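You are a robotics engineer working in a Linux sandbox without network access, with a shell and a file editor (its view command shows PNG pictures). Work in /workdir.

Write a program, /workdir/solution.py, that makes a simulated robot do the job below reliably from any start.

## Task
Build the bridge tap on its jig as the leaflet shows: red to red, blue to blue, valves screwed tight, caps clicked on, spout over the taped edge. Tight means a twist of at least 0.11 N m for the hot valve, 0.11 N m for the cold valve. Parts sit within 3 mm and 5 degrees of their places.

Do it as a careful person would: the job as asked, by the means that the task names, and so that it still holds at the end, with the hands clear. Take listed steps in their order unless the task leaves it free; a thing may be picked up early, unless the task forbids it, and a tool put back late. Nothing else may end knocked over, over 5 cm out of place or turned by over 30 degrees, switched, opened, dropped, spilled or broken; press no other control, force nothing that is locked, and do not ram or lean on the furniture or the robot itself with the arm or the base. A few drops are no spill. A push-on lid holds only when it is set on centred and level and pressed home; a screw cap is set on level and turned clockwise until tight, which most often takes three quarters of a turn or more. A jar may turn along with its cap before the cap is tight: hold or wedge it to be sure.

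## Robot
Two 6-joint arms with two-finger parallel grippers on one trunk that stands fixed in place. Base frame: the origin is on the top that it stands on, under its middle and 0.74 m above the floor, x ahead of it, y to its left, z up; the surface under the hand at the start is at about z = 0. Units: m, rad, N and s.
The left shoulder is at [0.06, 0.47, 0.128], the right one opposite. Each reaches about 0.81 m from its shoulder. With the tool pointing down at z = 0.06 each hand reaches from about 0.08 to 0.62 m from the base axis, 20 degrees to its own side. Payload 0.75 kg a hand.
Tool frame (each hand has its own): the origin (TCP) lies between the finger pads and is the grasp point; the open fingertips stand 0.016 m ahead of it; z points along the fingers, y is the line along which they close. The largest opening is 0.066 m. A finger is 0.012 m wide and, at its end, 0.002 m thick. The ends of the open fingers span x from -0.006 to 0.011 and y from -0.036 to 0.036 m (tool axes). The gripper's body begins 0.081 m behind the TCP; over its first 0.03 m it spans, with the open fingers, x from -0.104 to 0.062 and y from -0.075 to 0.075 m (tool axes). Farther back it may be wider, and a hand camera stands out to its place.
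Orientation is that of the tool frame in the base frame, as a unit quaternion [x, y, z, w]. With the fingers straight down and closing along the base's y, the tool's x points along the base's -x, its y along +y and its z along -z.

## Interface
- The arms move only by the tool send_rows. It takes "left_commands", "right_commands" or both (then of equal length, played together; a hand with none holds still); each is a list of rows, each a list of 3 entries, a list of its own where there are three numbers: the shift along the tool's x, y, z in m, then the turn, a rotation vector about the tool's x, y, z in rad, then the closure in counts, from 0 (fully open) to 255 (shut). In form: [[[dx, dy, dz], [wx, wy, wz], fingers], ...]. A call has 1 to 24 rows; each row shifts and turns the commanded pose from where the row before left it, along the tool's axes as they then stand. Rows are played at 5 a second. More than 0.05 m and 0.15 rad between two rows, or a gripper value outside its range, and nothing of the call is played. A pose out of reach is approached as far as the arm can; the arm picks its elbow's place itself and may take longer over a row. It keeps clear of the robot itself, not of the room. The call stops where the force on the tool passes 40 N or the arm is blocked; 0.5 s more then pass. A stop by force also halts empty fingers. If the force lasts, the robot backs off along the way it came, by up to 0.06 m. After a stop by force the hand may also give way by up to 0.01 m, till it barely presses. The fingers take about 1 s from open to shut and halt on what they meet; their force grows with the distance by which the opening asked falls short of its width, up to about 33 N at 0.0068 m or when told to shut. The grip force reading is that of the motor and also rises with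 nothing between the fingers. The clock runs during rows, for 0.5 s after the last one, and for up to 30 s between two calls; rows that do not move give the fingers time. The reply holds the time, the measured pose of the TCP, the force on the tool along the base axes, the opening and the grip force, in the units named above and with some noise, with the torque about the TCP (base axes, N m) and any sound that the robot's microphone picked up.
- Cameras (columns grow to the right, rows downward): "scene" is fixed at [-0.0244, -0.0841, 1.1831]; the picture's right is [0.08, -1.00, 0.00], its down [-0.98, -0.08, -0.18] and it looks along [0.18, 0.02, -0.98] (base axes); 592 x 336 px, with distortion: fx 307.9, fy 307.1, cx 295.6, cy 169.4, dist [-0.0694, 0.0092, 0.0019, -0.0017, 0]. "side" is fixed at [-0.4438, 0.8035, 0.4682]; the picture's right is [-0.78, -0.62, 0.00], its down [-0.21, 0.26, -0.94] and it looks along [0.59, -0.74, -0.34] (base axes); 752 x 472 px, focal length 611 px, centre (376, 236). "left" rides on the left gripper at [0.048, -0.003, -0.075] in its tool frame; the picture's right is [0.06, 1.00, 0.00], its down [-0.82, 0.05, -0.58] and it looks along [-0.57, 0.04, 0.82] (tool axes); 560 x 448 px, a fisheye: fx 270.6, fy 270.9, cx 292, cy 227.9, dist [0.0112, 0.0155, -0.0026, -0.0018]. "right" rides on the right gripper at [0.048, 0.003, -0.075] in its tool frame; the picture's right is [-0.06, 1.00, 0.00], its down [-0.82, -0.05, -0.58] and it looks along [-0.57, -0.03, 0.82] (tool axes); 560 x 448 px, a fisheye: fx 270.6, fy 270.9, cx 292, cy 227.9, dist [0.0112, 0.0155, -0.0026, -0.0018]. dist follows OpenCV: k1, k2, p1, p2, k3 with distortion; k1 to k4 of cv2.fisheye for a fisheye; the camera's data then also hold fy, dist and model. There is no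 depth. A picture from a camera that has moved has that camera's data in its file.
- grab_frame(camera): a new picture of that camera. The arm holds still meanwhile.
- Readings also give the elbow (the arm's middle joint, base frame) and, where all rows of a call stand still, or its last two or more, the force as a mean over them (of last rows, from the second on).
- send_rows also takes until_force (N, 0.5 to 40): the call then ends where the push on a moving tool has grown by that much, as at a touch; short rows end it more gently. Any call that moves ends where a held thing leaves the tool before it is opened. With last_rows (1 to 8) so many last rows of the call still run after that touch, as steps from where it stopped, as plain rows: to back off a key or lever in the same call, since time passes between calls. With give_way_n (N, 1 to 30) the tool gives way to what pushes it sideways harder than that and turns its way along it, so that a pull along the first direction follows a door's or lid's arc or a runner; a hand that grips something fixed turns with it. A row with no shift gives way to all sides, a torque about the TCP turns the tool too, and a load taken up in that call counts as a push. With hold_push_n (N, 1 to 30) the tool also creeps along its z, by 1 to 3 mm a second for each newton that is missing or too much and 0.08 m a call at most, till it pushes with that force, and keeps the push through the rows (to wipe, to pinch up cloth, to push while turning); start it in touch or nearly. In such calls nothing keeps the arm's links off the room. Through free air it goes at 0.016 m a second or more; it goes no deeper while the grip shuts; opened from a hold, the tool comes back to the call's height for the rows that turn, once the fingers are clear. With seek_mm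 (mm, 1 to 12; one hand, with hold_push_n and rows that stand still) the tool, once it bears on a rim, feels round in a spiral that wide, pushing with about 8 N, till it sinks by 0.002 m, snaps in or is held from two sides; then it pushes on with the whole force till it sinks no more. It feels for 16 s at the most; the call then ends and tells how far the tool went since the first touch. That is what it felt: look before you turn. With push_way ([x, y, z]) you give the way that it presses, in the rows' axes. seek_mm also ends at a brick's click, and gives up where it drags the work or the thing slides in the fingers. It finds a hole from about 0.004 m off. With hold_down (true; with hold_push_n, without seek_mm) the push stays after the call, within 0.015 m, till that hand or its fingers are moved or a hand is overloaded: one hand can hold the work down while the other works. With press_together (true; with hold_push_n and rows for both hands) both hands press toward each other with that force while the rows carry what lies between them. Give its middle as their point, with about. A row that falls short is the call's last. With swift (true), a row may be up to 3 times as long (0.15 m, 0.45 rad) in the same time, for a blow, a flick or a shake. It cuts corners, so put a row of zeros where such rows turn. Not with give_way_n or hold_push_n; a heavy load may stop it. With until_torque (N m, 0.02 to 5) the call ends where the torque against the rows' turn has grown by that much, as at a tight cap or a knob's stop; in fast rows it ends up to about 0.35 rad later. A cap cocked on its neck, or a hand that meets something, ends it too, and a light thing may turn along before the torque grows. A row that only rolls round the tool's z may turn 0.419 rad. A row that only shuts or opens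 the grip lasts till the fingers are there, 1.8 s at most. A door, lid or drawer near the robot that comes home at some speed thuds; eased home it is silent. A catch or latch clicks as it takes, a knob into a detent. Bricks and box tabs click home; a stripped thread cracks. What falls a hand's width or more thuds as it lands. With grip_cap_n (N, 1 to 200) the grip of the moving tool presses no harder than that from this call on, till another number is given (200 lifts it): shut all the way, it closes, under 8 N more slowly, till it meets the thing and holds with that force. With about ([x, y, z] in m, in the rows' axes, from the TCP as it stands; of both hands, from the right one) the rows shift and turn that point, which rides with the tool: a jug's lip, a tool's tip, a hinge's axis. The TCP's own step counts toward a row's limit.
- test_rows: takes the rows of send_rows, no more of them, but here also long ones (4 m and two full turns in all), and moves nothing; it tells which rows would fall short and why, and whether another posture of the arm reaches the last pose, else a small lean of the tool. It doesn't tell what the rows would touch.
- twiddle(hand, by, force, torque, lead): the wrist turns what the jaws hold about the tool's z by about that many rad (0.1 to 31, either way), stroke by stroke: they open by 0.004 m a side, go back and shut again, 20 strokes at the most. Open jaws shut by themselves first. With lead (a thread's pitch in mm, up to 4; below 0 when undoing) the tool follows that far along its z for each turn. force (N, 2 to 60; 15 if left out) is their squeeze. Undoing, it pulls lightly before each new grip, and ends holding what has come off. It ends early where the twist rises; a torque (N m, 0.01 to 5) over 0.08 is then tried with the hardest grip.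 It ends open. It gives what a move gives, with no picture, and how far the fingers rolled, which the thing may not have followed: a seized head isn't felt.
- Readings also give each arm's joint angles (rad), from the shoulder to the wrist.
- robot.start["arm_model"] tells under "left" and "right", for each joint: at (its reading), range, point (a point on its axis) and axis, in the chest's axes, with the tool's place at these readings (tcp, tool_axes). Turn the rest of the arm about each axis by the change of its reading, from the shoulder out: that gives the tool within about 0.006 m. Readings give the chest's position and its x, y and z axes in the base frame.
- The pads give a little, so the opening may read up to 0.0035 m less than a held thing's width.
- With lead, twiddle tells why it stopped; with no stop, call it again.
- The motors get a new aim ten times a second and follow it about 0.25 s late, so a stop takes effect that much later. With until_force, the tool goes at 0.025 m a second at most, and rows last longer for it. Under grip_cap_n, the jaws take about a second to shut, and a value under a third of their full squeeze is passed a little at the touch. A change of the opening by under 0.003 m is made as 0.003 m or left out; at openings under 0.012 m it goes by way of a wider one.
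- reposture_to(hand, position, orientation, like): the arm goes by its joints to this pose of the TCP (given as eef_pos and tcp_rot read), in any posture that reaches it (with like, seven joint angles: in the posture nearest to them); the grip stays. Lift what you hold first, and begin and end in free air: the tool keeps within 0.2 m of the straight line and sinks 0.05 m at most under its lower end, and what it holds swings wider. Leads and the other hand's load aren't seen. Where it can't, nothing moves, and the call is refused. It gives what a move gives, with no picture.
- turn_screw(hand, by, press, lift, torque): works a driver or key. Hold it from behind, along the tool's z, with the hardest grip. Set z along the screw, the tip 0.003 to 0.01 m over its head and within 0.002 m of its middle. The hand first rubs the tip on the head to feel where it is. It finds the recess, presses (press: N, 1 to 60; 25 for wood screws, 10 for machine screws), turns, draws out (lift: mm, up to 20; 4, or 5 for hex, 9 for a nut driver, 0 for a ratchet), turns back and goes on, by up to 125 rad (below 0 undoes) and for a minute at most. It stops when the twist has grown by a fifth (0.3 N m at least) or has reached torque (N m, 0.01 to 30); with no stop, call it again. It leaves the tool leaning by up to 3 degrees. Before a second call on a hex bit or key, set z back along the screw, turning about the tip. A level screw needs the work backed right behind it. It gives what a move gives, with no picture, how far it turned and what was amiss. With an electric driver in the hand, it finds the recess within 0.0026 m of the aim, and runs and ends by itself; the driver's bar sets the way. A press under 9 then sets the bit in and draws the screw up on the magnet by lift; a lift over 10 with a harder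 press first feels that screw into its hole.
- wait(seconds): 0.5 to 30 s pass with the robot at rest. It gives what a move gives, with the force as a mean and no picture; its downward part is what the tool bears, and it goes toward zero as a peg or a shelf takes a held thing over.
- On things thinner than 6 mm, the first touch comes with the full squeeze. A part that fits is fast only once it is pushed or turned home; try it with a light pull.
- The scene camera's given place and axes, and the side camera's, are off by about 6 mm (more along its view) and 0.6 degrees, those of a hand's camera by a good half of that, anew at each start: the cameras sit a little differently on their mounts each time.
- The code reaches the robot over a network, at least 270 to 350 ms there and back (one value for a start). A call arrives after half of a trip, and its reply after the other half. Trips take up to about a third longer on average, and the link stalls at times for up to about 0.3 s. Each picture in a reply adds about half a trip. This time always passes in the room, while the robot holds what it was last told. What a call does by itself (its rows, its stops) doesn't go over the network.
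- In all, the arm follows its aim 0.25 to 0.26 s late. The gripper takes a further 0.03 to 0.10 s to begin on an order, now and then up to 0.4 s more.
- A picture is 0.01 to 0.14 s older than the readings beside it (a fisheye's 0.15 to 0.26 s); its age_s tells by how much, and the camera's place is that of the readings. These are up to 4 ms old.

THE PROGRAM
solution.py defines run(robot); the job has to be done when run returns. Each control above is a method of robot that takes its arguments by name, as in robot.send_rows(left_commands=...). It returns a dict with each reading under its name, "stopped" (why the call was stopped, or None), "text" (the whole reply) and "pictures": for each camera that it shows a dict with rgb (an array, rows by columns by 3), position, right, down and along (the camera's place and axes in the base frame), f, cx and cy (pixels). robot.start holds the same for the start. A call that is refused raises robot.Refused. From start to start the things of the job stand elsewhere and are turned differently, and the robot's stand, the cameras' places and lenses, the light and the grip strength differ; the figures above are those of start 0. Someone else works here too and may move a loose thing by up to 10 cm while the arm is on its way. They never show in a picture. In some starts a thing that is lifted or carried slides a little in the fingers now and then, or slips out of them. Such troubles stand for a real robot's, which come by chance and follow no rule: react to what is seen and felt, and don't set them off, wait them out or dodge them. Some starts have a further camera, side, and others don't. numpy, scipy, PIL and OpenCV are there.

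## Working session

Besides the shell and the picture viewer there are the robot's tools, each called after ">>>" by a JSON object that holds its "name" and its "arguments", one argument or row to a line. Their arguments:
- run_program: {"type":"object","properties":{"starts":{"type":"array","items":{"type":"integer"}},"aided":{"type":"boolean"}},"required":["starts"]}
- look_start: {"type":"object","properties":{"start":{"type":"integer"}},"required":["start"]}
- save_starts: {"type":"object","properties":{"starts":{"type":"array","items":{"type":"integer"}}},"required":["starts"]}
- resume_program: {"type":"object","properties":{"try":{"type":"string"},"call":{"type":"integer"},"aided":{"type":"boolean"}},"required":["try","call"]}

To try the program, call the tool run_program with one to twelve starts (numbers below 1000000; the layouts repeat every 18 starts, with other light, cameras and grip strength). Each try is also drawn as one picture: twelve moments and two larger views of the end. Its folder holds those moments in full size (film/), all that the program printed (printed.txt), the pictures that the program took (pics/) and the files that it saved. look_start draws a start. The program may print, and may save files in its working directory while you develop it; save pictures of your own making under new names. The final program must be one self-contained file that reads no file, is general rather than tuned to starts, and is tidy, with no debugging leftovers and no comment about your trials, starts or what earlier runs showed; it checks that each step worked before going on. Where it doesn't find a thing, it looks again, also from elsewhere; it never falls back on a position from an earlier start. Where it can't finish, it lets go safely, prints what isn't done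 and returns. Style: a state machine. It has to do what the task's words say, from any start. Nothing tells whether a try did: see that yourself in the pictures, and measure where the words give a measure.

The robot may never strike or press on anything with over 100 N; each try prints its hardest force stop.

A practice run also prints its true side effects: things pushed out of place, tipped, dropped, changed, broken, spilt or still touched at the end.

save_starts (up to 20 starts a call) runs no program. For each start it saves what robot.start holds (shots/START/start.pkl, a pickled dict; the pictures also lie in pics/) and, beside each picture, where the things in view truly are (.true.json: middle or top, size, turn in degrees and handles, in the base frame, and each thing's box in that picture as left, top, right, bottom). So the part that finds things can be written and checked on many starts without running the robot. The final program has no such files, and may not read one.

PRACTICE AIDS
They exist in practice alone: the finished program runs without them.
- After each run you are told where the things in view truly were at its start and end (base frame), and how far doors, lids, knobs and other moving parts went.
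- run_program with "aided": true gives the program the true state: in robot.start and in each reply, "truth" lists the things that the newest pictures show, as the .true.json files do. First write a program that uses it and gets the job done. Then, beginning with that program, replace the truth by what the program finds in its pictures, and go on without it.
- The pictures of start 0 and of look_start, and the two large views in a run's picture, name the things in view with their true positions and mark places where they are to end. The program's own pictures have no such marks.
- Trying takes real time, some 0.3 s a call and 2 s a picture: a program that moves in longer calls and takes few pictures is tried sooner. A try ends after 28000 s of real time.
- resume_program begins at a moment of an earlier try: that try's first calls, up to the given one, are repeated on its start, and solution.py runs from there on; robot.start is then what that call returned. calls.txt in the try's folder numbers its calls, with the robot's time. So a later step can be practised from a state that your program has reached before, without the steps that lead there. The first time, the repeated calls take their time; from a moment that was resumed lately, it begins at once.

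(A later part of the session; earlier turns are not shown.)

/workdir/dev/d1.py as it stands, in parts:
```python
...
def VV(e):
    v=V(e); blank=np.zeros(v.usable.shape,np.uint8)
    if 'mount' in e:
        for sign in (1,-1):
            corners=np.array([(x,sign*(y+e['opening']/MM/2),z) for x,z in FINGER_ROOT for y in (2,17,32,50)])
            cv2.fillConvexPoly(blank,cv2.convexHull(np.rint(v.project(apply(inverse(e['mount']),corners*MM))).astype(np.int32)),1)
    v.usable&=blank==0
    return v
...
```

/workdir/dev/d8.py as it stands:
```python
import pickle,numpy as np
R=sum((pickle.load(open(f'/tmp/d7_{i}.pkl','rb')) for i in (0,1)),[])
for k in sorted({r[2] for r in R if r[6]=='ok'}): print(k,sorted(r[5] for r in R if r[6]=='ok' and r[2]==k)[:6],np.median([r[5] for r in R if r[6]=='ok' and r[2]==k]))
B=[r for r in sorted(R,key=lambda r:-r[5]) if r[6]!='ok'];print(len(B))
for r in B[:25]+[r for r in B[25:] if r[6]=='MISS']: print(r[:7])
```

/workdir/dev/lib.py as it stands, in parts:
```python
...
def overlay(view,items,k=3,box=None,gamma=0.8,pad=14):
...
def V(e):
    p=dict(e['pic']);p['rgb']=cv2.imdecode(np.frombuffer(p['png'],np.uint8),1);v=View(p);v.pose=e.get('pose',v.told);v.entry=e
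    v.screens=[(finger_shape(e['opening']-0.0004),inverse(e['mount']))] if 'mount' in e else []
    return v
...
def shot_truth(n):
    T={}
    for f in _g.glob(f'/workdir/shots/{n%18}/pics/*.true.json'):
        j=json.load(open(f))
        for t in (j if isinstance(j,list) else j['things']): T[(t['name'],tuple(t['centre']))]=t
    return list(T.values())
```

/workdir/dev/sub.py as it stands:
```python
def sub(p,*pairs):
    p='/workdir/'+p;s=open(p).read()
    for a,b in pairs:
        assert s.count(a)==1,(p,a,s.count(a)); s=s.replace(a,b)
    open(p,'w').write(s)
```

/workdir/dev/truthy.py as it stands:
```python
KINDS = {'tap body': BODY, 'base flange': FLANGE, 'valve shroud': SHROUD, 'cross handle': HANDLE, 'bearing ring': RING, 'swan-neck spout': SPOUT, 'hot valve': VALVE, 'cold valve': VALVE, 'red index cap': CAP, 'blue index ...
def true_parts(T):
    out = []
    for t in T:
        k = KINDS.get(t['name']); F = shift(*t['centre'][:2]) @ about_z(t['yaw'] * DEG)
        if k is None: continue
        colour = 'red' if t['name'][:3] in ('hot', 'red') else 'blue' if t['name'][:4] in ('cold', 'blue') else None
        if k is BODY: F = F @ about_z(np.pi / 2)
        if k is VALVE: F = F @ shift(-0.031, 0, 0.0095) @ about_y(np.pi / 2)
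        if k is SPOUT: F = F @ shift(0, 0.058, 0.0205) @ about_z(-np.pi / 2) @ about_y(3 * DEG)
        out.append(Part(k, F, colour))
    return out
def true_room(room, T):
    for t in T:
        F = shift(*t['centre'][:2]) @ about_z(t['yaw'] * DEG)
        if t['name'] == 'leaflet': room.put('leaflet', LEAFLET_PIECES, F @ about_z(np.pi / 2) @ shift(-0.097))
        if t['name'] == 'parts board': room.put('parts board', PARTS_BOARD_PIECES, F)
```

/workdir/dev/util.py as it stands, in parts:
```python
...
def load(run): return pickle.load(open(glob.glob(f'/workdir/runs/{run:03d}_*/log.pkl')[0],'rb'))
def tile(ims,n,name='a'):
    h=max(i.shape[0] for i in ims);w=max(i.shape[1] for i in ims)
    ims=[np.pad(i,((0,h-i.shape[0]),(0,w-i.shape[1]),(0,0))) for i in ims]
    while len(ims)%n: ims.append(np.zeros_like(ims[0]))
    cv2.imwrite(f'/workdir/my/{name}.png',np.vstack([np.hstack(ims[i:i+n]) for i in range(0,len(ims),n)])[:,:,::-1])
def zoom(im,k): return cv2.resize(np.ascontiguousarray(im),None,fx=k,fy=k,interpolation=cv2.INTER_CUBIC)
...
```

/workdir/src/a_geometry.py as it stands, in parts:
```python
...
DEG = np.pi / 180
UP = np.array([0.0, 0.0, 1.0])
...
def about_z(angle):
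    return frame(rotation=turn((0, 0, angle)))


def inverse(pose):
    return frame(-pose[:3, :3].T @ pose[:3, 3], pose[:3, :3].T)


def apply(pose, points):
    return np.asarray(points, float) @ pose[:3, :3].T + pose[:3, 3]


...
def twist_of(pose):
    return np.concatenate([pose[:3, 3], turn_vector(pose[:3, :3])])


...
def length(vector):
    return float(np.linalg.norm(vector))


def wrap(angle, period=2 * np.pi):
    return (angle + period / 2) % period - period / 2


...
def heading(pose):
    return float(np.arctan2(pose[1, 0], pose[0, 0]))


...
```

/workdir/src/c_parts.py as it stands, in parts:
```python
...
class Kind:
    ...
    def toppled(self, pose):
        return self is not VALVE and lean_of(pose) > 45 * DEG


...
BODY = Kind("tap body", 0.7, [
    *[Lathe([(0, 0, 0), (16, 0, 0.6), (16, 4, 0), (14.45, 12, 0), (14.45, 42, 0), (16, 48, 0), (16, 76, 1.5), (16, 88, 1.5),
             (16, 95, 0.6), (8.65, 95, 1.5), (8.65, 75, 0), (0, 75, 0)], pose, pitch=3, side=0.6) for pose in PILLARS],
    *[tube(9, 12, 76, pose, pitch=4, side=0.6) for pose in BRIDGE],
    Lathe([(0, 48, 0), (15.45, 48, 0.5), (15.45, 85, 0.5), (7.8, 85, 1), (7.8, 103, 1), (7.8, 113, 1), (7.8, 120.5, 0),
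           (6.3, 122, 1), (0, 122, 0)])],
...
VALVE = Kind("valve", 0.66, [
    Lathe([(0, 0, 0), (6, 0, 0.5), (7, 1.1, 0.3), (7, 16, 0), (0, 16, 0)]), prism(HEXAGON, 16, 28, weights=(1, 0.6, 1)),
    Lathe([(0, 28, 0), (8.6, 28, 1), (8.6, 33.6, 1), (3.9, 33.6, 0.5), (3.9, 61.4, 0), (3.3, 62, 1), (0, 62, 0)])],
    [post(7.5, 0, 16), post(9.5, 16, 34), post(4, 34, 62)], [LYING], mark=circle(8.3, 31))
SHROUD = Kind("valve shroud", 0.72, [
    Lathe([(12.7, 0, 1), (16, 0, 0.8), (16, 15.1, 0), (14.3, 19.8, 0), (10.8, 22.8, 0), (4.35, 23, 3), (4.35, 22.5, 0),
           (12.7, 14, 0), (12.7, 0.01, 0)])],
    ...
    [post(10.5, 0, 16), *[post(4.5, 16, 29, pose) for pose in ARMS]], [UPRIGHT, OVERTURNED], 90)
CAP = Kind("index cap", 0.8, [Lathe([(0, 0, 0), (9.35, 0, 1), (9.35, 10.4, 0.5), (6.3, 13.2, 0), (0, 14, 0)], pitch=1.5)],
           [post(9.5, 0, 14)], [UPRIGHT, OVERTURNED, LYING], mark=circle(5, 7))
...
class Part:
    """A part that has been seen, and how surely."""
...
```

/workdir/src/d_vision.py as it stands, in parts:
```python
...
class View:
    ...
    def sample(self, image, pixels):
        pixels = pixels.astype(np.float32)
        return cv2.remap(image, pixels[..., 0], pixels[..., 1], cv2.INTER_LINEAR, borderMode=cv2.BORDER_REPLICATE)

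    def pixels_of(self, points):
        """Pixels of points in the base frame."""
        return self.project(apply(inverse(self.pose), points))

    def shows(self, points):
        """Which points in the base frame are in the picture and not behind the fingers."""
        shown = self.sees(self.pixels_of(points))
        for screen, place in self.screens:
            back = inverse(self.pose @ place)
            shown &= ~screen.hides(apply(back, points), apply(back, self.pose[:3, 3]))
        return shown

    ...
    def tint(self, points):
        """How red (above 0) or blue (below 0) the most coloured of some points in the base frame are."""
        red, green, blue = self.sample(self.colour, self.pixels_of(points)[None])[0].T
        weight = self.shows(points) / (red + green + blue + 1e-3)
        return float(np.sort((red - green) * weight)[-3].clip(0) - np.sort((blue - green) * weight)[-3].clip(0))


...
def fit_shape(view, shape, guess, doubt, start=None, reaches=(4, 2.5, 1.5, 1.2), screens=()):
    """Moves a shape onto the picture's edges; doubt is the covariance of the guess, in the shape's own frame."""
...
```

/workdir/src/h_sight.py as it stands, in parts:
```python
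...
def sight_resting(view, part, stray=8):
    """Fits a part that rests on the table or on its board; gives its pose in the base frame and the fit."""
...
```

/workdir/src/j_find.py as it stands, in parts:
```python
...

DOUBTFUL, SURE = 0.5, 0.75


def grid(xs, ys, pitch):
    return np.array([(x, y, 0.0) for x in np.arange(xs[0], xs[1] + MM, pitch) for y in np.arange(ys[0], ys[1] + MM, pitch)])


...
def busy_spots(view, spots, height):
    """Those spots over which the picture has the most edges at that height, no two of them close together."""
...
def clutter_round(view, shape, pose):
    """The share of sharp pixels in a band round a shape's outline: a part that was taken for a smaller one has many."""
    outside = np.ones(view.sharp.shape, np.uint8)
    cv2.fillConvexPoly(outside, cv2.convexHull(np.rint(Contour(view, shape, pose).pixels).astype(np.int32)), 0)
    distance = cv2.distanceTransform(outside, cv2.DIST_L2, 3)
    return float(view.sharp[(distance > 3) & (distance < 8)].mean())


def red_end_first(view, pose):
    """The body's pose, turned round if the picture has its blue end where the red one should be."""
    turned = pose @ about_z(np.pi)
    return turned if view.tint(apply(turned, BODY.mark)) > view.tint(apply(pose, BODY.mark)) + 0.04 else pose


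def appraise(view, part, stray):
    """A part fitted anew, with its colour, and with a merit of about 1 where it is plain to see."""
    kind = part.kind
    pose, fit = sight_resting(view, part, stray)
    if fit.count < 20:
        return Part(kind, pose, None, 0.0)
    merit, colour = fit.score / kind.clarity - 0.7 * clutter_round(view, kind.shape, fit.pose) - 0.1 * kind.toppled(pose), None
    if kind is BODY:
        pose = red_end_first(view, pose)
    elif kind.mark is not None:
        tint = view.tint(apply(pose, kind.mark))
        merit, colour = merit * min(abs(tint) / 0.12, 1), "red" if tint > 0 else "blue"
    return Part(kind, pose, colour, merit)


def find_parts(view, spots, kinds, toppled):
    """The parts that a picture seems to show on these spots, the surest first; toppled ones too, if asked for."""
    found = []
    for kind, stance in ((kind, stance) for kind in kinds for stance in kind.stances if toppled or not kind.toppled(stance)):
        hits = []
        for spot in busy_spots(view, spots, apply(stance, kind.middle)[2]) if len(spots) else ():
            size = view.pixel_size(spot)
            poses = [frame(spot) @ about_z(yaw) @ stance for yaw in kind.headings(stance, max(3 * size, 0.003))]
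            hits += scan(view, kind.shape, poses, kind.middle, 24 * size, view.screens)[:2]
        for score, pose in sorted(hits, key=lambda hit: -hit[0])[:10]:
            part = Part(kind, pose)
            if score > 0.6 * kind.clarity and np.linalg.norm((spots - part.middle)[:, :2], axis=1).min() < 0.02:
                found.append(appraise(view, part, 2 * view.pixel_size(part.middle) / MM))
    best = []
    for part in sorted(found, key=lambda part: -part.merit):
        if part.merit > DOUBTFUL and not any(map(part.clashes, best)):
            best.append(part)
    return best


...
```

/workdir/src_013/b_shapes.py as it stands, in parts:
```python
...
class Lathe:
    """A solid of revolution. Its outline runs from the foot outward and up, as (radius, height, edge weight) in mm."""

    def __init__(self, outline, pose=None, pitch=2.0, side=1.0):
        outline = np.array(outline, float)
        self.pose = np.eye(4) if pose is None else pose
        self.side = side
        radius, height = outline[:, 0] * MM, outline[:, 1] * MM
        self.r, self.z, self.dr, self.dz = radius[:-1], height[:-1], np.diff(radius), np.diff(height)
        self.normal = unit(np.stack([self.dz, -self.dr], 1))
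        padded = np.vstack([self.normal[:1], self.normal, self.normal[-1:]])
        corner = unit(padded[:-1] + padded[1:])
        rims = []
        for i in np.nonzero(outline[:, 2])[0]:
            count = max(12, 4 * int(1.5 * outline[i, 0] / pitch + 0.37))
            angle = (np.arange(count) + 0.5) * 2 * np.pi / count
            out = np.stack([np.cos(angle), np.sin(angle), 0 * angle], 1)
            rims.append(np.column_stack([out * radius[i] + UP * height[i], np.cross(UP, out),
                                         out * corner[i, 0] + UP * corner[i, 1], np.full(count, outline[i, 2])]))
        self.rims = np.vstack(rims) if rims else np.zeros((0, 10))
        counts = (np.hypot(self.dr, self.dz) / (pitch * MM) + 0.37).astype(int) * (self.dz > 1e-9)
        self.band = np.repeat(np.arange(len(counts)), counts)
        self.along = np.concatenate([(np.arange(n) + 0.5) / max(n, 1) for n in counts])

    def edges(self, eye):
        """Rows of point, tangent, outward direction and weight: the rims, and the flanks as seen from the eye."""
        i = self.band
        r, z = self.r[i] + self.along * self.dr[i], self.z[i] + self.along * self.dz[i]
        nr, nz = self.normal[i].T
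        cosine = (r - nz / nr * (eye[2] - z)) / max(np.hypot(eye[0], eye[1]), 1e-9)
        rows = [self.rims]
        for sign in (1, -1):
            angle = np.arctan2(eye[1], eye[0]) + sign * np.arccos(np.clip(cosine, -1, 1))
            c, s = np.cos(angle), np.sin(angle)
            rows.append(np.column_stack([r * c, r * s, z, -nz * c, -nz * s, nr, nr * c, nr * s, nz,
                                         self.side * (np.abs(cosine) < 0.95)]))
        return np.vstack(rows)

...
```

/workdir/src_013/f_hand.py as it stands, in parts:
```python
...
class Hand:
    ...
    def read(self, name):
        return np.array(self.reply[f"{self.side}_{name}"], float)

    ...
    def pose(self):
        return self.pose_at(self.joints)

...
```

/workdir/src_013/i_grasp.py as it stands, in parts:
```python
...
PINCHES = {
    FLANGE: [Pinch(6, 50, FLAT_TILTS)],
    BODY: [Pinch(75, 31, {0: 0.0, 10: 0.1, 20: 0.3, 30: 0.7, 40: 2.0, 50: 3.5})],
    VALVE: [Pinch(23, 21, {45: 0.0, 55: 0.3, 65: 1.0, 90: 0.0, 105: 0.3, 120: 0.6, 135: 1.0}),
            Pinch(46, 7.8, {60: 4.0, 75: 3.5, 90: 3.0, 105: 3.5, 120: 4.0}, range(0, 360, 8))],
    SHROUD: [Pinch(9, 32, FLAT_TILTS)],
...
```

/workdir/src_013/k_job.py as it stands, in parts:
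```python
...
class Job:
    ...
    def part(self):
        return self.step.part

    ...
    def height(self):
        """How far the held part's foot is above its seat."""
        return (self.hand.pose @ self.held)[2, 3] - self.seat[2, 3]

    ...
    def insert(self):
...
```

View /workdir/start0/pics/000_scene.png

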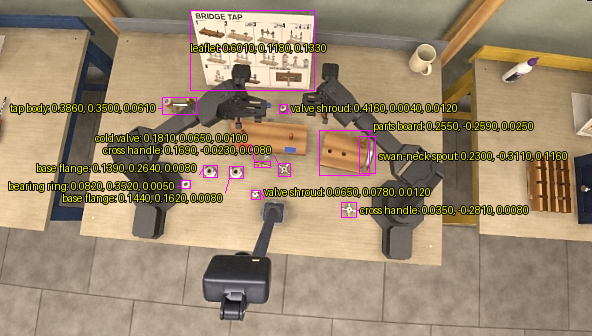

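```bash
cd /workdir; python3 dev/d8.py; ls runs | tr '\n' ' '; python3 - <<'E'
import sys; sys.path.insert(0,'/workdir/dev')
from lib import *
for n in (0,3,12):
    print(n)
    for t in shot_truth(n): print('  ',t['name'],np.round(t['centre'],3),t.get('yaw'),t.get('tilt'),np.round(t.get('size'),3))
E
```

```text
base flange [0.72, 0.77, 0.78, 0.8, 0.8, 0.81] 0.915
bearing ring [0.81, 0.88, 0.88, 0.91, 0.93, 0.93] 1.0
cross handle [0.81, 0.83, 0.86, 0.88, 0.9, 0.9] 0.945
index cap [1.03, 1.03, 1.04, 1.06, 1.07, 1.08] 1.13
valve [0.59, 0.61, 0.62, 0.66, 0.66, 0.67] 0.9
valve shroud [0.66, 0.78, 0.79, 0.8, 0.81, 0.81] 0.94
11
('013_start47', 57, 'valve shroud', 0, None, 0.76, 'FALSE')
('013_start36', 296, 'base flange', 0, None, 0.71, 'FALSE')
('013_start48', 53, 'valve shroud', 0, None, 0.67, 'FALSE')
('013_start36', 57, 'valve shroud', 0, None, 0.64, 'FALSE')
('013_start37', 52, 'valve shroud', 0, None, 0.58, 'FALSE')
('013_start39', 48, 'base flange', 0, None, 0.54, 'FALSE')
('013_start51', 57, 'valve shroud', 0, None, 0.53, 'FALSE')
('013_start38', 54, 'cold valve', 0, None, 0, 'MISS')
('013_start39', 48, 'valve shroud', 0, None, 0, 'MISS')
('013_start36', 296, 'valve shroud', 0, None, 0, 'MISS')
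('013_start38', 51, 'valve shroud', 0, None, 0, 'MISS')
002_start0 003_start0 004_start1 004_start2 004_start4 005_start12 005_start16 005_start2 005_start5 006_start11 006_start13 007_start11 008_start0 008_start12 008_start13 008_start17 008_start3 008_start6 009_start0 009_start1 009_start2 009_start4 010_start0 011_start0 011_start1 011_start2 012_start21 012_start23 012_start25 012_start26 012_start27 012_start28 012_start32 012_start34 013_start36 013_start37 013_start38 013_start39 013_start40 013_start41 013_start42 013_start44 013_start47 013_start48 013_start51 013_start52 0
   tap body [0.386 0.35  0.061] -87.0 0 [0.212 0.032 0.122]
   base flange [0.139 0.264 0.008] 154.0 0 [0.05  0.05  0.016]
   valve shroud [0.065 0.078 0.012] 46.0 0 [0.032 0.032 0.023]
   cross handle [ 0.169 -0.023  0.008] 148.0 0 [0.058 0.058 0.016]
   base flange [0.144 0.162 0.008] -130.0 0 [0.05  0.05  0.016]
   valve shroud [0.416 0.004 0.012] -153.0 0 [0.032 0.032 0.023]
   cross handle [ 0.035 -0.281  0.008] -93.0 0 [0.058 0.058 0.016]
   bearing ring [0.082 0.352 0.005] -122.0 0 [0.031 0.031 0.009]
   swan-neck spout [ 0.23  -0.311  0.116] -97.0 3 [0.029 0.137 0.193]
   hot valve [ 0.408 -0.157  0.01 ] 30.0 90 [0.019 0.022 0.062]
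   red index cap [ 0.455 -0.379  0.007] -109.0 0 [0.019 0.019 0.014]
   cold valve [0.181 0.065 0.01 ] -98.0 90 [0.019 0.022 0.062]
   blue index cap [0.427 0.063 0.007] -105.0 0 [0.019 0.019 0.014]
   parts board [ 0.255 -0.259  0.025] -97.0 0 [0.19 0.14 0.05]
   leaflet [0.601 0.118 0.133] -88.0 0 [0.42  0.193 0.265]
3
   tap body [0.163 0.297 0.061] 8.0 0 [0.212 0.032 0.122]
   base flange [0.433 0.072 0.008] 41.0 0 [0.05  0.05  0.016]
   valve shroud [0.293 0.459 0.012] 138.0 0 [0.032 0.032 0.023]
   cross handle [ 0.245 -0.148  0.008] 45.0 0 [0.058 0.058 0.016]
   base flange [0.35  0.369 0.008] 18.0 0 [0.05  0.05  0.016]
   valve shroud [0.091 0.229 0.012] 157.0 0 [0.032 0.032 0.023]
   cross handle [ 0.059 -0.149  0.008] 20.0 0 [0.058 0.058 0.016]
   bearing ring [ 0.131 -0.007  0.005] 8.0 0 [0.031 0.031 0.009]
   swan-neck spout [ 0.36  -0.239  0.116] -88.0 3 [0.029 0.137 0.193]
   hot valve [0.119 0.016 0.011] 110.0 82 [0.019 0.022 0.062]
   red index cap [ 0.175 -0.056  0.007] -157.0 0 [0.019 0.019 0.014]
   cold valve [ 0.565 -0.22   0.01 ] 95.0 90 [0.019 0.022 0.062]
   blue index cap [ 0.252 -0.306  0.007] 144.0 0 [0.019 0.019 0.014]
   parts board [ 0.376 -0.183  0.025] -87.0 0 [0.19 0.14 0.05]
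   leaflet [0.599 0.083 0.133] -88.0 0 [0.42  0.193 0.265]
12
   tap body [0.49  0.089 0.061] -83.0 0 [0.212 0.032 0.122]
   base flange [0.137 0.164 0.008] -68.0 0 [0.05  0.05  0.016]
   valve shroud [ 0.202 -0.094  0.012] -16.0 0 [0.032 0.032 0.023]
   cross handle [ 0.214 -0.413  0.008] -97.0 0 [0.058 0.058 0.016]
   base flange [0.335 0.305 0.008] -103.0 0 [0.05  0.05  0.016]
   valve shroud [ 0.148 -0.011  0.012] -102.0 0 [0.032 0.032 0.023]
   cross handle [ 0.01  -0.168  0.008] 36.0 0 [0.058 0.058 0.016]
   bearing ring [0.305 0.234 0.005] 148.0 0 [0.031 0.031 0.009]
   swan-neck spout [ 0.476 -0.374  0.116] -61.0 3 [0.029 0.137 0.193]
   hot valve [ 0.457 -0.129  0.01 ] 103.0 90 [0.019 0.022 0.062]
   red index cap [ 0.228 -0.244  0.007] 127.0 0 [0.019 0.019 0.014]
   cold valve [ 0.307 -0.206  0.01 ] -36.0 90 [0.019 0.022 0.062]
   blue index cap [ 0.168 -0.248  0.007] -18.0 0 [0.019 0.019 0.014]
   parts board [ 0.465 -0.317  0.025] -61.0 0 [0.19 0.14 0.05]
```

```bash
cd /workdir; cat > dev/d10.py <<'E'
import sys; sys.path.insert(0,'/workdir/dev')
from d1 import *
S={(e['run'],e['n']):e for e in pickle.load(open('/workdir/dev/surveys.pkl','rb')) if 'spots' in e}
ims=[]
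for key,name in ((('013_start38',54),'cold valve'),(('013_start39',48),'valve shroud'),(('013_start38',51),'valve shroud')):
    e=S[key];v=VV(e);sp=e['spots']
    t=min([t for t in e['truth'] if t['name']==name],key=lambda t:np.linalg.norm(sp[:,:2]-t['centre'][:2],axis=1).min())
    q=true_parts([t])[0];kind=q.kind
    print(key,t['centre'],'nearest spot',np.linalg.norm(sp[:,:2]-t['centre'][:2],axis=1).min(),'dist',length(q.middle-v.pose[:3,3]))
    a=appraise(v,q,4);print(' appraise at truth',a.merit,a.middle-q.middle, sight_resting(v,q,4)[1].score)
    bs=busy_spots(v,sp,0.01);print(' busy nearest',np.linalg.norm(bs[:,:2]-t['centre'][:2],axis=1).min(),len(bs))
    for p in find_parts(v,sp,[kind],False): print('   ',p.kind.name,p.middle,p.merit)
    p=v.pixels_of(np.array(t['centre'])).astype(int)
    ims.append(overlay(v,[(kind.shape,inverse(v.pose)@a.pose)],3,[max(p[0]-50,0),max(p[1]-50,0),p[0]+50,p[1]+50]))
tile(ims,3)
E
python3 dev/d10.py
```

```text
('013_start38', 54) [0.236, -0.092, 0.01] nearest spot 0.00894427190999887 dist 0.37475187944900407
 appraise at truth 0.2921827004340189 [ 0.008  0.001 -0.001] 0.711320652381729
 busy nearest 0.02683281572999771 18
    valve [ 0.485 -0.046  0.01 ] 1.1683524668293643
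('013_start39', 48) [0.091, 0.229, 0.012] nearest spot 0.012727922061357436 dist 0.2932757637760173
 appraise at truth 0.0 [-0.003  0.    -0.   ] 0.9489975279257093
 busy nearest 0.014212670403551482 20
    valve shroud [0.106 0.038 0.012] 0.5499067033845733
('013_start38', 51) [0.393, 0.205, 0.012] nearest spot 0.01392838827718385 dist 0.45199061341890984
 appraise at truth 1.1996335720756248 [0.009 0.003 0.   ] 0.8637361718944498
 busy nearest 0.01392838827718385 8
```

View /workdir/my/a.png

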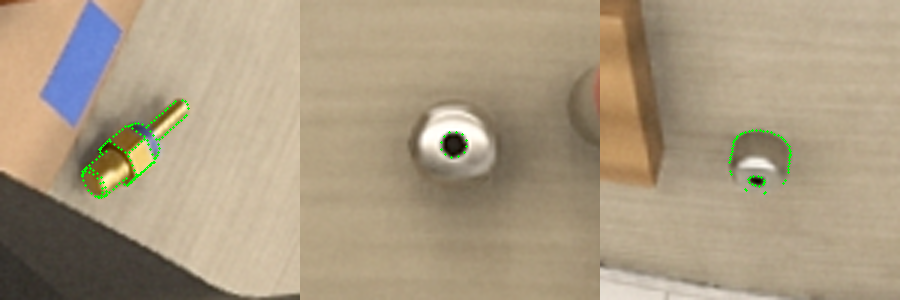

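```bash
cd /workdir; python3 - <<'E'
import sys; sys.path.insert(0,'/workdir/dev')
from sub import sub
sub('src/a_geometry.py',
('''    """A solid of revolution. Its outline runs from the foot outward and up, as (radius, height, edge weight) in mm."""
''','''    """A solid of revolution. Its profile runs from the foot outward and up, as (radius, height, edge weight) in mm.

    A weight below 0 marks a smooth bend, which shows only where it is the outline."""
'''),
('''            rims.append(np.column_stack([out * radius[i] + UP * height[i], np.cross(UP, out),
                                         out * corner[i, 0] + UP * corner[i, 1], np.full(count, outline[i, 2])]))
        self.rims = np.vstack(rims) if rims else np.zeros((0, 10))
''','''            rims.append(np.column_stack([out * radius[i] + UP * height[i], np.cross(UP, out),
                                         out * corner[i, 0] + UP * corner[i, 1], np.full(count, outline[i, 2]),
                                         *[out * face[0] + UP * face[1] for face in padded[i:i + 2]]]))
        self.rims = np.vstack(rims) if rims else np.zeros((0, 16))
'''),
('''        rows = [self.rims]
''','''        rims, sight = self.rims[:, :10].copy(), eye - self.rims[:, :3]
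        grazed = (self.rims[:, 10:13] * sight).sum(1) * (self.rims[:, 13:] * sight).sum(1) < 0
        rims[grazed, 9] = np.abs(rims[grazed, 9])
        rows = [rims]
'''))
sub('src/c_parts.py',
('(16, 0, 0.8), (16, 15.1, 0), (14.3, 19.8, 0), (10.8, 22.8, 0)','(16, 0, 0.8), (16, 15.1, -0.6), (14.3, 19.8, -0.6), (10.8, 22.8, -0.6)'),
('(9.35, 10.4, 0.5), (6.3, 13.2, 0)','(9.35, 10.4, 0.5), (6.3, 13.2, -0.5)'))
E
cat > dev/d11.py <<'E'
import sys; sys.path.insert(0,'/workdir/dev')
from d1 import *
S=pickle.load(open('/workdir/dev/surveys.pkl','rb'))
rows=[]
for e in S:
    if e['cam']=='scene' or not e['truth']: continue
    v=None
    for t in e['truth']:
        if t['name'] in ('hot valve','cold valve') and t['foot_top_z'][1]<0.03:
            q=true_parts([t])[0]; v=v or VV(e); d=length(q.middle-v.pose[:3,3])
            if d>0.45 or not v.shows(apply(q.pose,q.kind.balls[:,:3])).mean()>(0.9 if d>0.2 else 0.3): continue
            pose,fit=sight_resting(v,q,4)
            if fit.score<0.45: continue
            pts=apply(pose,VALVE.mark);red,green,blue=v.sample(v.colour,v.pixels_of(pts)[None])[0].T;w=v.shows(pts)/(red+green+blue)
            rows.append((t['name'],d,v.tint(pts),np.sort((red-green)*w)[-3],np.sort((blue-green)*w)[-3],np.sort((blue-red)*w)[-3],fit.score))
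for n in ('hot valve','cold valve'):
    for lo,hi in ((0,0.2),(0.2,0.35),(0.35,0.5)):
        a=np.array([r[2:] for r in rows if r[0]==n and lo<r[1]<=hi]);print(n,lo,len(a),'min',a.min(0),'max',a.max(0))
E
python3 dev/d11.py
```

```text
hot valve 0 16 min [ 0.    -0.    -0.008 -0.3    0.645] max [0.492 0.496 0.03  0.    0.79 ]
hot valve 0.2 10 min [ 0.225  0.225 -0.036 -0.243  0.535] max [ 0.392  0.393  0.025 -0.038  0.768]
hot valve 0.35 11 min [-0.111  0.2   -0.087 -0.275  0.459] max [0.409 0.41  0.31  0.395 0.756]
cold valve 0 15 min [-0.376 -0.07   0.262  0.336  0.634] max [-0.214  0.082  0.376  0.493  0.835]
cold valve 0.2 15 min [-0.33  -0.052  0.117  0.116  0.653] max [-0.03   0.108  0.33   0.418  0.773]
cold valve 0.35 15 min [-0.274 -0.027  0.14   0.164  0.568] max [-0.04   0.1    0.288  0.36   0.745]Traceback (most recent call last):
  File "<stdin>", line 3, in <module>
  File "/workdir/dev/sub.py", line 4, in sub
    assert s.count(a)==1,(p,a,s.count(a)); s=s.replace(a,b)
           ^^^^^^^^^^^^^
AssertionError: ('/workdir/src/a_geometry.py', '    """A solid of revolution. Its outline runs from the foot outward and up, as (radius, height, edge weight) in mm."""\n', 0)
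```

```bash
cd /workdir; python3 - <<'E'
import sys; sys.path.insert(0,'/workdir/dev')
from sub import sub
sub('src/b_shapes.py',
('''    """A solid of revolution. Its outline runs from the foot outward and up, as (radius, height, edge weight) in mm."""
''','''    """A solid of revolution. Its outline runs from the foot outward and up, as (radius, height, edge weight) in mm.

    A weight below 0 marks a smooth bend, which shows only where the line of sight grazes it."""
'''),
('''            rims.append(np.column_stack([out * radius[i] + UP * height[i], np.cross(UP, out),
                                         out * corner[i, 0] + UP * corner[i, 1], np.full(count, outline[i, 2])]))
        self.rims = np.vstack(rims) if rims else np.zeros((0, 10))
''','''            rims.append(np.column_stack([out * radius[i] + UP * height[i], np.cross(UP, out),
                                         out * corner[i, 0] + UP * corner[i, 1], np.full(count, outline[i, 2]),
                                         *[out * face[0] + UP * face[1] for face in padded[i:i + 2]]]))
        self.rims = np.vstack(rims) if rims else np.zeros((0, 16))
'''),
('''        rows = [self.rims]
''','''        rims, sight = self.rims[:, :10].copy(), eye - self.rims[:, :3]
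        grazed = (self.rims[:, 10:13] * sight).sum(1) * (self.rims[:, 13:] * sight).sum(1) < 0
        rims[grazed, 9] = np.abs(rims[grazed, 9])
        rows = [rims]
'''))
sub('src/c_parts.py',
('(16, 0, 0.8), (16, 15.1, 0), (14.3, 19.8, 0), (10.8, 22.8, 0)','(16, 0, 0.8), (16, 15.1, -0.6), (14.3, 19.8, -0.6), (10.8, 22.8, -0.6)'),
('(9.35, 10.4, 0.5), (6.3, 13.2, 0)','(9.35, 10.4, 0.5), (6.3, 13.2, -0.5)'))
E
cat > dev/refit.py <<'E'
# refit logged fits with the present models; compare with the logged poses
import sys; sys.path.insert(0,'/workdir/dev')
from d1 import *
KN={k.name:k for k in PINCHES}
rows={}
for f in sorted(glob.glob(f'/workdir/runs/{int(sys.argv[1]):03d}_*/log.pkl')):
    for e in pickle.load(open(f,'rb'))['log']:
        if e['kind']=='pic' and e['fits']:
            fs=[x for x in e['fits'] if x['name'] in sys.argv[2:]]
            if not fs or e['tag'].startswith(('check','enter','insert')): continue
            x=max(fs,key=lambda x:x['score']);v=VV(e);k=KN[x['name']]
            g=fit_shape(v,k.shape,x['guess'],x['doubt'],x['pose'],(2.5,1.5,1.2),v.screens)
            d=twist_of(inverse(x['pose'])@g.pose);m=(v.pose@g.pose)[:3,3]-(v.pose@x['pose'])[:3,3]
            rows.setdefault((x['name'],e['tag'].split(':')[0]),[]).append([x['score'],g.score,*m*1e3,length(d[3:5])/DEG])
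for k,a in rows.items(): a=np.array(a);print(k,len(a),'mean',a.mean(0),'sd',a.std(0),'min score',a[:,:2].min(0))
E
python3 dev/refit.py 13 'valve shroud' 'index cap'
```

```text
('valve shroud', 'approach') 20 mean [ 0.764  0.711  0.005  0.001 -0.023  0.012] sd [0.076 0.085 0.015 0.017 0.069 0.007] min score [0.508 0.412]
('valve shroud', 'align') 24 mean [ 0.683  0.633  0.028  0.007 -0.229  0.354] sd [0.167 0.165 0.053 0.056 0.338 0.35 ] min score [0.342 0.311]
('index cap', 'approach') 18 mean [ 0.9    0.899  0.004 -0.001  0.015  0.002] sd [0.024 0.024 0.012 0.016 0.025 0.002] min score [0.846 0.84 ]
('index cap', 'align') 21 mean [ 0.808  0.809  0.001 -0.009 -0.008  0.081] sd [0.069 0.071 0.018 0.034 0.05  0.121] min score [0.655 0.651]
```

```bash
cd /workdir; python3 - <<'E'
import sys; sys.path.insert(0,'/workdir/dev')
from sub import sub
sub('src/c_parts.py',
('(16, 15.1, -0.6), (14.3, 19.8, -0.6), (10.8, 22.8, -0.6)','(16, 15.1, -0.5), (14.3, 19.8, 0), (10.8, 22.8, 0)'),
('(6.3, 13.2, -0.5)','(6.3, 13.2, 0)'))
E
python3 dev/refit.py 13 'valve shroud'; grep -h -B3 -A6 "fit valve shroud 0.[34]" runs/013_*/trace.txt | cut -c1-170 | head -70
```

```text
('valve shroud', 'approach') 20 mean [ 0.764  0.725  0.003  0.002 -0.01   0.009] sd [0.076 0.079 0.011 0.012 0.028 0.006] min score [0.508 0.448]
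('valve shroud', 'align') 24 mean [ 0.683  0.659  0.017 -0.01  -0.078  0.342] sd [0.167 0.17  0.066 0.078 0.176 0.97 ] min score [0.342 0.344]
  settle 0x [ 0.7 -0.1  1. ] [ 0.7 -0.1  1. ] [-0.2  0.1  0.1]
  width 29.9 F [ 0.   0.2 -2.6]
[304 t=668] align:valve shroud (red)
  #305 fit valve shroud 0.43 n=44 sur=0.7 d=[-0.  -0.5  1. ] r=[0.8 0.5 0. ]
  #305 fit valve shroud 0.43 n=42 sur=1.7 d=[ 0.9 -1.3  2.6] r=[ 0.3  1.5 -0. ]
  #305 fit valve shroud 0.30 n=49 sur=1.4 d=[-1.4  3.2  0.4] r=[ 1.2  0.6 -0. ]
  #305 fit assembly 0.59 n=418 sur=0.7 d=[ 0.1  0.2 -0.1] r=[-0.   0.1 -0.1]
  settle 1x [-0.9 -1.1  0.9] [-0.1 -0.2  1. ] [ 0.3 -0.   0.2]
[307 t=673] enter:valve shroud (red)
  settle 1x [-0.1 -0.2 12. ] [-0.3  0.3  9.1] [-0.5 -0.8  0.1]
  settle 1x [-0.3  0.3  8.1] [-0.3  0.4  8.1] [-0.4 -0.8  0.1]
  #310 {'hold_push_n': 8, 'seek_mm': 3} ['the left tool went since the first touch: [0.0042, 0.0038, -0.001]'] F=[-2.1, 3.4, 6.5] w=0.0299 z=0.2086
  #311 fit valve shroud 0.37 n=44 sur=1.4 d=[-1.   0.2  0.1] r=[ 2.2  1.6 -0.1]
  #311 fit valve shroud 0.39 n=45 sur=1.2 d=[-0.2 -0.4  1.8] r=[ 2.8  1.9 -0. ]
  #311 fit valve shroud 0.30 n=49 sur=1.6 d=[-1.8  4.1  0.1] r=[5.3 2.4 0. ]
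  TROUBLE the part has shifted in the fingers
[313 t=698] align:valve shroud (red)
  #314 fit valve shroud 0.41 n=44 sur=1.6 d=[-1.   0.3 -0.7] r=[ 4.4  2.2 -0.2]
  #314 fit valve shroud 0.37 n=45 sur=1.4 d=[-0.3 -0.5  1.6] r=[ 3.3  2.  -0.1]
  #314 fit valve shroud 0.30 n=50 sur=2.1 d=[-2.2  5.   1.3] r=[4.7 2.7 0.1]
  #314 fit assembly 0.59 n=413 sur=0.8 d=[-0.5  0.5 -0.4] r=[-0.  0. -0.]
  settle 0x [ 0.3  0.  -1. ] [ 0.3  0.  -1. ] [ 0.4  0.2 -0.1]
[315 t=700] enter:valve shroud (red)
  settle 1x [ 0.3  0.  10. ] [0.2 0.4 8. ] [-0.5 -0.4  0.2]
  settle 1x [0.2 0.4 7. ] [0.2 0.4 6.9] [-0.6 -0.1  0.6]
  #318 {'hold_push_n': 8, 'seek_mm': 3} ['the left tool went since the first touch: [0.0011, -0.0014, -0.0015]'] F=[-0.7, 3.1, 15.0] w=0.0299 z=0.2075
--
  #319 fit valve shroud 0.27 n=50 sur=1.4 d=[-0.9  3.  -0. ] r=[ 4.7  2.2 -0.1]
  TROUBLE the part has shifted in the fingers
[321 t=725] align:valve shroud (red)
  #322 fit valve shroud 0.43 n=50 sur=2.1 d=[-1.5  2.6 -0.8] r=[ 8.5  3.5 -0.4]
  #322 fit valve shroud 0.47 n=46 sur=3.7 d=[ 5.1 -5.1  0.8] r=[-7.4 -6.2 -0.1]
  #322 fit valve shroud 0.23 n=49 sur=2.8 d=[ 1.8  0.8 -1.3] r=[-0.7 -1.5  0.1]
  #322 fit assembly 0.65 n=478 sur=0.3 d=[-0.2  0.1 -0.2] r=[ 0.  0. -0.]
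  settle 1x [ 0.  -0.6 -4. ] [-0.5  0.1 -0.1] [ 0.2  0.1 -0.7]
[324 t=730] enter:valve shroud (red)
  settle 1x [-0.5  0.1 10.9] [-0.2 -0.3  5.3] [-0.7 -0.5 -0.4]
  settle 1x [-0.2 -0.3  4.3] [-0.3 -0.2  4.3] [-0.7 -0.6 -0.5]
  #327 {'hold_push_n': 8, 'seek_mm': 3} ['the left tool went since the first touch: [-0.0015, -0.0035, -0.0251]', 'stopped in row 7 (left hand): it sank and bears again, 
  #328 fit valve shroud 0.63 n=49 sur=2.6 d=[-1.   4.1  2.7] r=[ 3.3  1.9 -0.4]
  #328 fit valve shroud 0.48 n=30 sur=2.7 d=[ 3.1 -3.6  2.8] r=[-1.6 -0.2  0.1]
  #328 fit valve shroud 0.49 n=48 sur=3.7 d=[-0.2  4.6 -4. ] r=[-1.9 -4.5 -2.3]
  entered insert depth 24.2 lean 2.8
[328 t=743] insert:valve shroud (red)
  #330 {'hold_push_n': 5} [] F=[0.6, -1.3, 7.0] w=0.0299 z=0.182
  #331 {'hold_push_n': 12} [] F=[1.4, -1.8, 15.0] w=0.0299 z=0.1783
  #332 fit valve shroud 0.50 n=44 sur=1.2 d=[-0.  -0.1  2.3] r=[1.7 2.1 0.5]
  #332 fit valve shroud 0.44 n=40 sur=2.6 d=[ 2.  -2.2  5.3] r=[-0.   0.4 -0.6]
  #332 fit valve shroud 0.32 n=46 sur=2.2 d=[-1.2  3.4 -3.5] r=[ 0.  -1.2 -1.2]
[333 t=754] align:valve shroud (red)
  #334 fit valve shroud 0.38 n=51 sur=0.9 d=[ 1.  -0.8 -0.1] r=[-1.4 -1.  -0.7]
  #334 fit valve shroud 0.42 n=51 sur=3.9 d=[-0.6  1.   7.2] r=[11.9  8.1  0.5]
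  #334 fit valve shroud 0.28 n=56 sur=1.6 d=[-2.3  2.6 -1.5] r=[-0.3  1.1  1.1]
  TROUBLE the part has shifted in the fingers
[336 t=758] align:valve shroud (red)
  #337 fit valve shroud 0.34 n=49 sur=2.1 d=[ 0.4 -1.4  2. ] r=[6.4 4.9 0.9]
  #337 fit valve shroud 0.32 n=49 sur=2.3 d=[ 0.9 -0.6  5.3] r=[ 1.8  1.4 -0.4]
  #337 fit valve shroud 0.26 n=54 sur=1.4 d=[-0.2  1.7 -2.3] r=[ 0.  -0.9 -1. ]
  TROUBLE the part has shifted in the fingers
[339 t=762] align:valve shroud (red)
  #340 fit valve shroud 0.45 n=56 sur=2.8 d=[-1.4  3.3  4.8] r=[ 8.5  4.8 -0.5]
  #340 fit valve shroud 0.34 n=49 sur=2.3 d=[ 1.  -0.5  5.1] r=[ 3.3  1.  -1. ]
  #340 fit valve shroud 0.28 n=54 sur=1.5 d=[-0.2  1.9 -2.4] r=[ 0.4 -0.7 -1.2]
  #340 fit assembly 0.69 n=719 sur=1.1 d=[0.1 0.  0.6] r=[-0.1 -0.  -0. ]
  settle 6x [0.2 0.5 3.5] [-0.2  0.6 -0.4] [ 0.8 -0.  -0.1]
[347 t=774] enter:valve shroud (red)
  settle 1x [-0.2  0.6 10.6] [0.2 0.3 0.1] [-0.  -0.4 -0.1]
  #349 fit valve shroud 0.41 n=56 sur=0.5 d=[-0.2  0.3 -0.2] r=[ 0.8 -0.6 -0.5]
  #349 fit valve shroud 0.41 n=55 sur=2.2 d=[-0.1  0.1  5.5] r=[ 3.3  1.4 -0.1]
  #349 fit valve shroud 0.29 n=57 sur=1.9 d=[-2.1  3.  -2.6] r=[3.4 1.6 0.4]
```

```bash
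cd /workdir; python3 - <<'E'
import sys; sys.path.insert(0,'/workdir/dev')
from sub import sub
sub('src/c_parts.py',('(16, 15.1, -0.5)','(16, 15.1, -0.3)'))
sub('src/d_vision.py',('''        """How red (above 0) or blue (below 0) the most coloured of some points in the base frame are."""''',
'''        """How much redder than brass (above 0) or how blue (below 0) the most coloured of some points in the base frame are."""'''),
('np.sort((red - green) * weight)[-3].clip(0) -','(np.sort((red - green) * weight)[-3] - 0.1).clip(0) -'))
E
cat > dev/d12.py <<'E'
import sys; sys.path.insert(0,'/workdir/dev')
from d1 import *
SC=pickle.load(open('/workdir/dev/scenes.pkl','rb'))
SC+=[(int(e['run'].split('start')[1]),e) for e in pickle.load(open('/workdir/dev/surveys.pkl','rb')) if e['cam']=='scene']
ims=[]
for s,e in SC[int(sys.argv[1])::2]:
    v=V(e);T=shot_truth(s);t0=time.time()
    body=[true_parts([t])[0] for t in T if t['name']=='tap body'][0]
    spots=grid((-0.06,0.66),(-0.56,0.56),0.02)
    ps=find_parts(v,spots,[BODY],False)
    print(s,'%.1f'%(time.time()-t0),[(round(p.merit,2),round(length(p.middle-body.middle)*1e3),round(wrap(heading(p.pose)-heading(body.pose))/DEG),round(v.tint(apply(p.pose,BODY.mark)),2),round(v.tint(apply(p.pose@about_z(np.pi),BODY.mark)),2)) for p in ps[:4]])
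E
export OMP_NUM_THREADS=1 OPENBLAS_NUM_THREADS=1; python3 dev/d12.py 0 > /tmp/o0 & python3 dev/d12.py 1 > /tmp/o1; wait; cat /tmp/o0 /tmp/o1
```

```text
0 3.0 [(0.84, 21, 0, 0.06, -0.07)]
13 5.2 [(0.91, 17, 0, 0.02, -0.17)]
3 3.9 [(0.88, 16, 0, -0.01, -0.08)]
0 3.0 [(0.85, 21, 0, 0.06, -0.07)]
2 2.2 [(0.75, 8, 0, -0.02, -0.06)]
21 3.6 [(0.8, 5, 1, -0.02, -0.09)]
25 3.3 [(1.09, 23, 0, -0.02, -0.03), (0.6, 184, 27, 0.0, -0.03)]
27 3.9 [(0.86, 4, -1, 0.01, -0.09), (0.53, 447, 69, -0.06, -0.04)]
32 3.7 [(0.81, 22, 0, 0.01, -0.12), (0.52, 218, -33, -0.02, -0.04), (0.51, 124, 77, -0.04, -0.02)]
36 4.5 [(0.87, 12, -1, -0.06, -0.11)]
38 4.0 [(0.85, 13, -1, -0.02, -0.11), (0.52, 444, 54, -0.03, -0.03)]
40 3.8 [(0.83, 14, -1, 0.02, -0.05)]
42 4.5 [(0.74, 14, 1, -0.03, -0.1)]
47 4.5 [(0.97, 9, -1, 0.05, -0.16), (0.53, 400, -25, 0.0, -0.04)]
51 4.2 [(0.93, 4, 0, 0.07, -0.13), (0.56, 459, -10, 0.0, -0.04)]
12 3.3 [(0.56, 301, 107, -0.03, -0.03), (0.51, 5, 2, -0.04, -0.09)]
17 3.0 [(0.91, 16, 0, -0.02, -0.12)]
6 3.6 [(0.82, 19, 0, -0.02, -0.12)]
1 3.5 [(0.88, 18, 180, -0.07, -0.06)]
4 4.2 [(0.82, 9, 1, 0.02, -0.09)]
23 2.3 [(0.81, 7, -1, -0.0, -0.1)]
26 5.2 [(0.91, 18, 0, -0.01, -0.18)]
28 3.2 [(0.81, 17, 0, -0.01, -0.08)]
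34 4.7 [(0.92, 8, 0, -0.02, -0.08)]
37 5.1 [(0.74, 22, 0, -0.03, -0.1)]
39 4.1 [(0.82, 16, 1, -0.01, -0.06)]
41 3.3 [(0.89, 10, 0, -0.02, -0.14), (0.6, 422, 62, -0.02, -0.03)]
44 3.7 [(0.86, 15, 0, -0.02, -0.14), (0.58, 332, 4, -0.03, -0.0)]
48 3.8 []
52 4.8 [(0.81, 4, 0, 0.03, -0.11)]
```

```bash
cd /workdir; cat > /tmp/x.py <<'E'
import sys; sys.path.insert(0,'/workdir/dev')
from d1 import *
SC=pickle.load(open('/workdir/dev/scenes.pkl','rb'))
SC+=[(int(e['run'].split('start')[1]),e) for e in pickle.load(open('/workdir/dev/surveys.pkl','rb')) if e['cam']=='scene']
ims=[]
for s,e in SC:
    if s in (12,48,1,42,25,36):
        v=V(e);body=[true_parts([t])[0] for t in shot_truth(s) if t['name']=='tap body'][0]
        p=v.pixels_of(body.middle).astype(int);ims.append(zoom(v.rgb[p[1]-40:p[1]+40,p[0]-45:p[0]+45],4))
        a=appraise(v,body,8);print(s,a.merit,sight_resting(v,body,8)[1].score)
tile(ims,3)
E
python3 /tmp/x.py
```

```text
12 0.5075808330469883 0.5001810146237899
1 0.8726996551183004 0.6148654177166767
25 1.0845467332760985 0.7597182324384653
36 0.8737202603606831 0.6116041822524781
42 0.7467161776456163 0.5412093505420335
48 0.4960546597414695 0.4998301450611589
```

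View /workdir/my/a.png

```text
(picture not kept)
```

```bash
cd /workdir; python3 - <<'E'
import sys; sys.path.insert(0,'/workdir/dev')
from sub import sub
sub('src/d_vision.py',('''        """How much redder than brass (above 0) or how blue (below 0) the most coloured of some points in the base frame are."""''',
'''        """How red (above 0) or blue (below 0) the most coloured of some points in the base frame are."""'''),
('(np.sort((red - green) * weight)[-3] - 0.1).clip(0) -','np.sort((red - green) * weight)[-3].clip(0) -'))
s=open('/workdir/src/j_find.py').read()
a=s.index('def red_end_first');b=s.index('def find_parts')
s=s[:a]+'''def appraise(view, part, stray):
    """A part fitted anew, with its colour, and with a merit of about 1 where it is plain to see."""
    kind = part.kind
    pose, fit = sight_resting(view, part, stray)
    if fit.count < 20:
        return Part(kind, pose, None, 0.0)
    merit, colour = fit.score / kind.clarity - 0.7 * clutter_round(view, kind.shape, fit.pose) - 0.1 * kind.toppled(pose), None
    if kind is BODY:
        contrast = band_contrast(view, pose)
        merit, pose = merit + 2 * min(abs(contrast), 0.15) - 0.2, pose @ about_z(np.pi * (contrast < 0))
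    elif kind.mark is not None:
        tint = view.tint(apply(pose, kind.mark)) - BRASS_TINT * (kind is VALVE)
        merit, colour = merit * min(abs(tint) / 0.12, 1), "red" if tint > 0 else "blue"
    return Part(kind, pose, colour, merit)


'''+s[b:]
s=s.replace('''def appraise(''','''def band_contrast(view, pose):
    """Above 0 where the body has its red and its blue band at the ends where this pose has them."""
    return view.tint(apply(pose, BODY.mark)) - view.tint(apply(pose @ about_z(np.pi), BODY.mark))


def appraise(''').replace('DOUBTFUL, SURE = 0.5, 0.75\n','DOUBTFUL, SURE = 0.5, 0.75\nBRASS_TINT = 0.1\n')
open('/workdir/src/j_find.py','w').write(s)
sub('dev/d12.py',("round(v.tint(apply(p.pose,BODY.mark)),2),round(v.tint(apply(p.pose@about_z(np.pi),BODY.mark)),2))","round(band_contrast(v,p.pose),2))"))
E
export OMP_NUM_THREADS=1 OPENBLAS_NUM_THREADS=1; python3 dev/d12.py 0 > /tmp/o0 & python3 dev/d12.py 1 > /tmp/o1; wait; cat /tmp/o0 /tmp/o1
```

```text
0 2.6 [(0.94, 21, 0, 0.24)]
13 4.8 [(1.01, 17, 0, 0.28)]
3 3.6 [(0.86, 16, 0, 0.09)]
0 2.6 [(0.95, 21, 0, 0.23)]
2 1.9 [(0.71, 8, 0, 0.08)]
21 3.1 [(0.9, 5, 1, 0.16)]
25 2.8 [(0.96, 23, 0, 0.04)]
27 3.7 [(0.96, 4, -1, 0.2), (0.51, 447, -111, 0.09)]
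32 3.8 [(0.91, 22, 0, 0.22), (0.55, 124, -103, 0.12)]
36 4.4 [(0.93, 12, -1, 0.13)]
38 3.7 [(0.95, 13, -1, 0.18)]
40 3.3 [(0.93, 14, -1, 0.17)]
42 4.1 [(0.84, 14, 1, 0.17)]
47 4.3 [(1.07, 9, -1, 0.31), (0.58, 400, -25, 0.12)]
51 4.0 [(1.03, 4, 0, 0.3)]
12 2.9 [(0.61, 5, 2, 0.15)]
17 2.7 [(1.01, 16, 0, 0.2)]
6 3.3 [(0.92, 19, 0, 0.19)]
1 3.2 [(0.78, 18, 0, 0.05)]
4 3.7 [(0.92, 9, 1, 0.21)]
23 2.0 [(0.91, 7, -1, 0.18)]
26 4.5 [(1.01, 18, 0, 0.26)]
28 3.0 [(0.91, 17, 0, 0.16)]
34 5.0 [(1.02, 8, 0, 0.15)]
37 4.8 [(0.84, 22, 0, 0.17)]
39 3.5 [(0.76, 16, 1, 0.07)]
41 3.1 [(0.99, 10, 0, 0.2)]
44 3.5 [(0.96, 15, 0, 0.22)]
48 3.8 [(0.6, 15, -1, 0.18)]
52 4.7 [(0.91, 4, 0, 0.23)]
```

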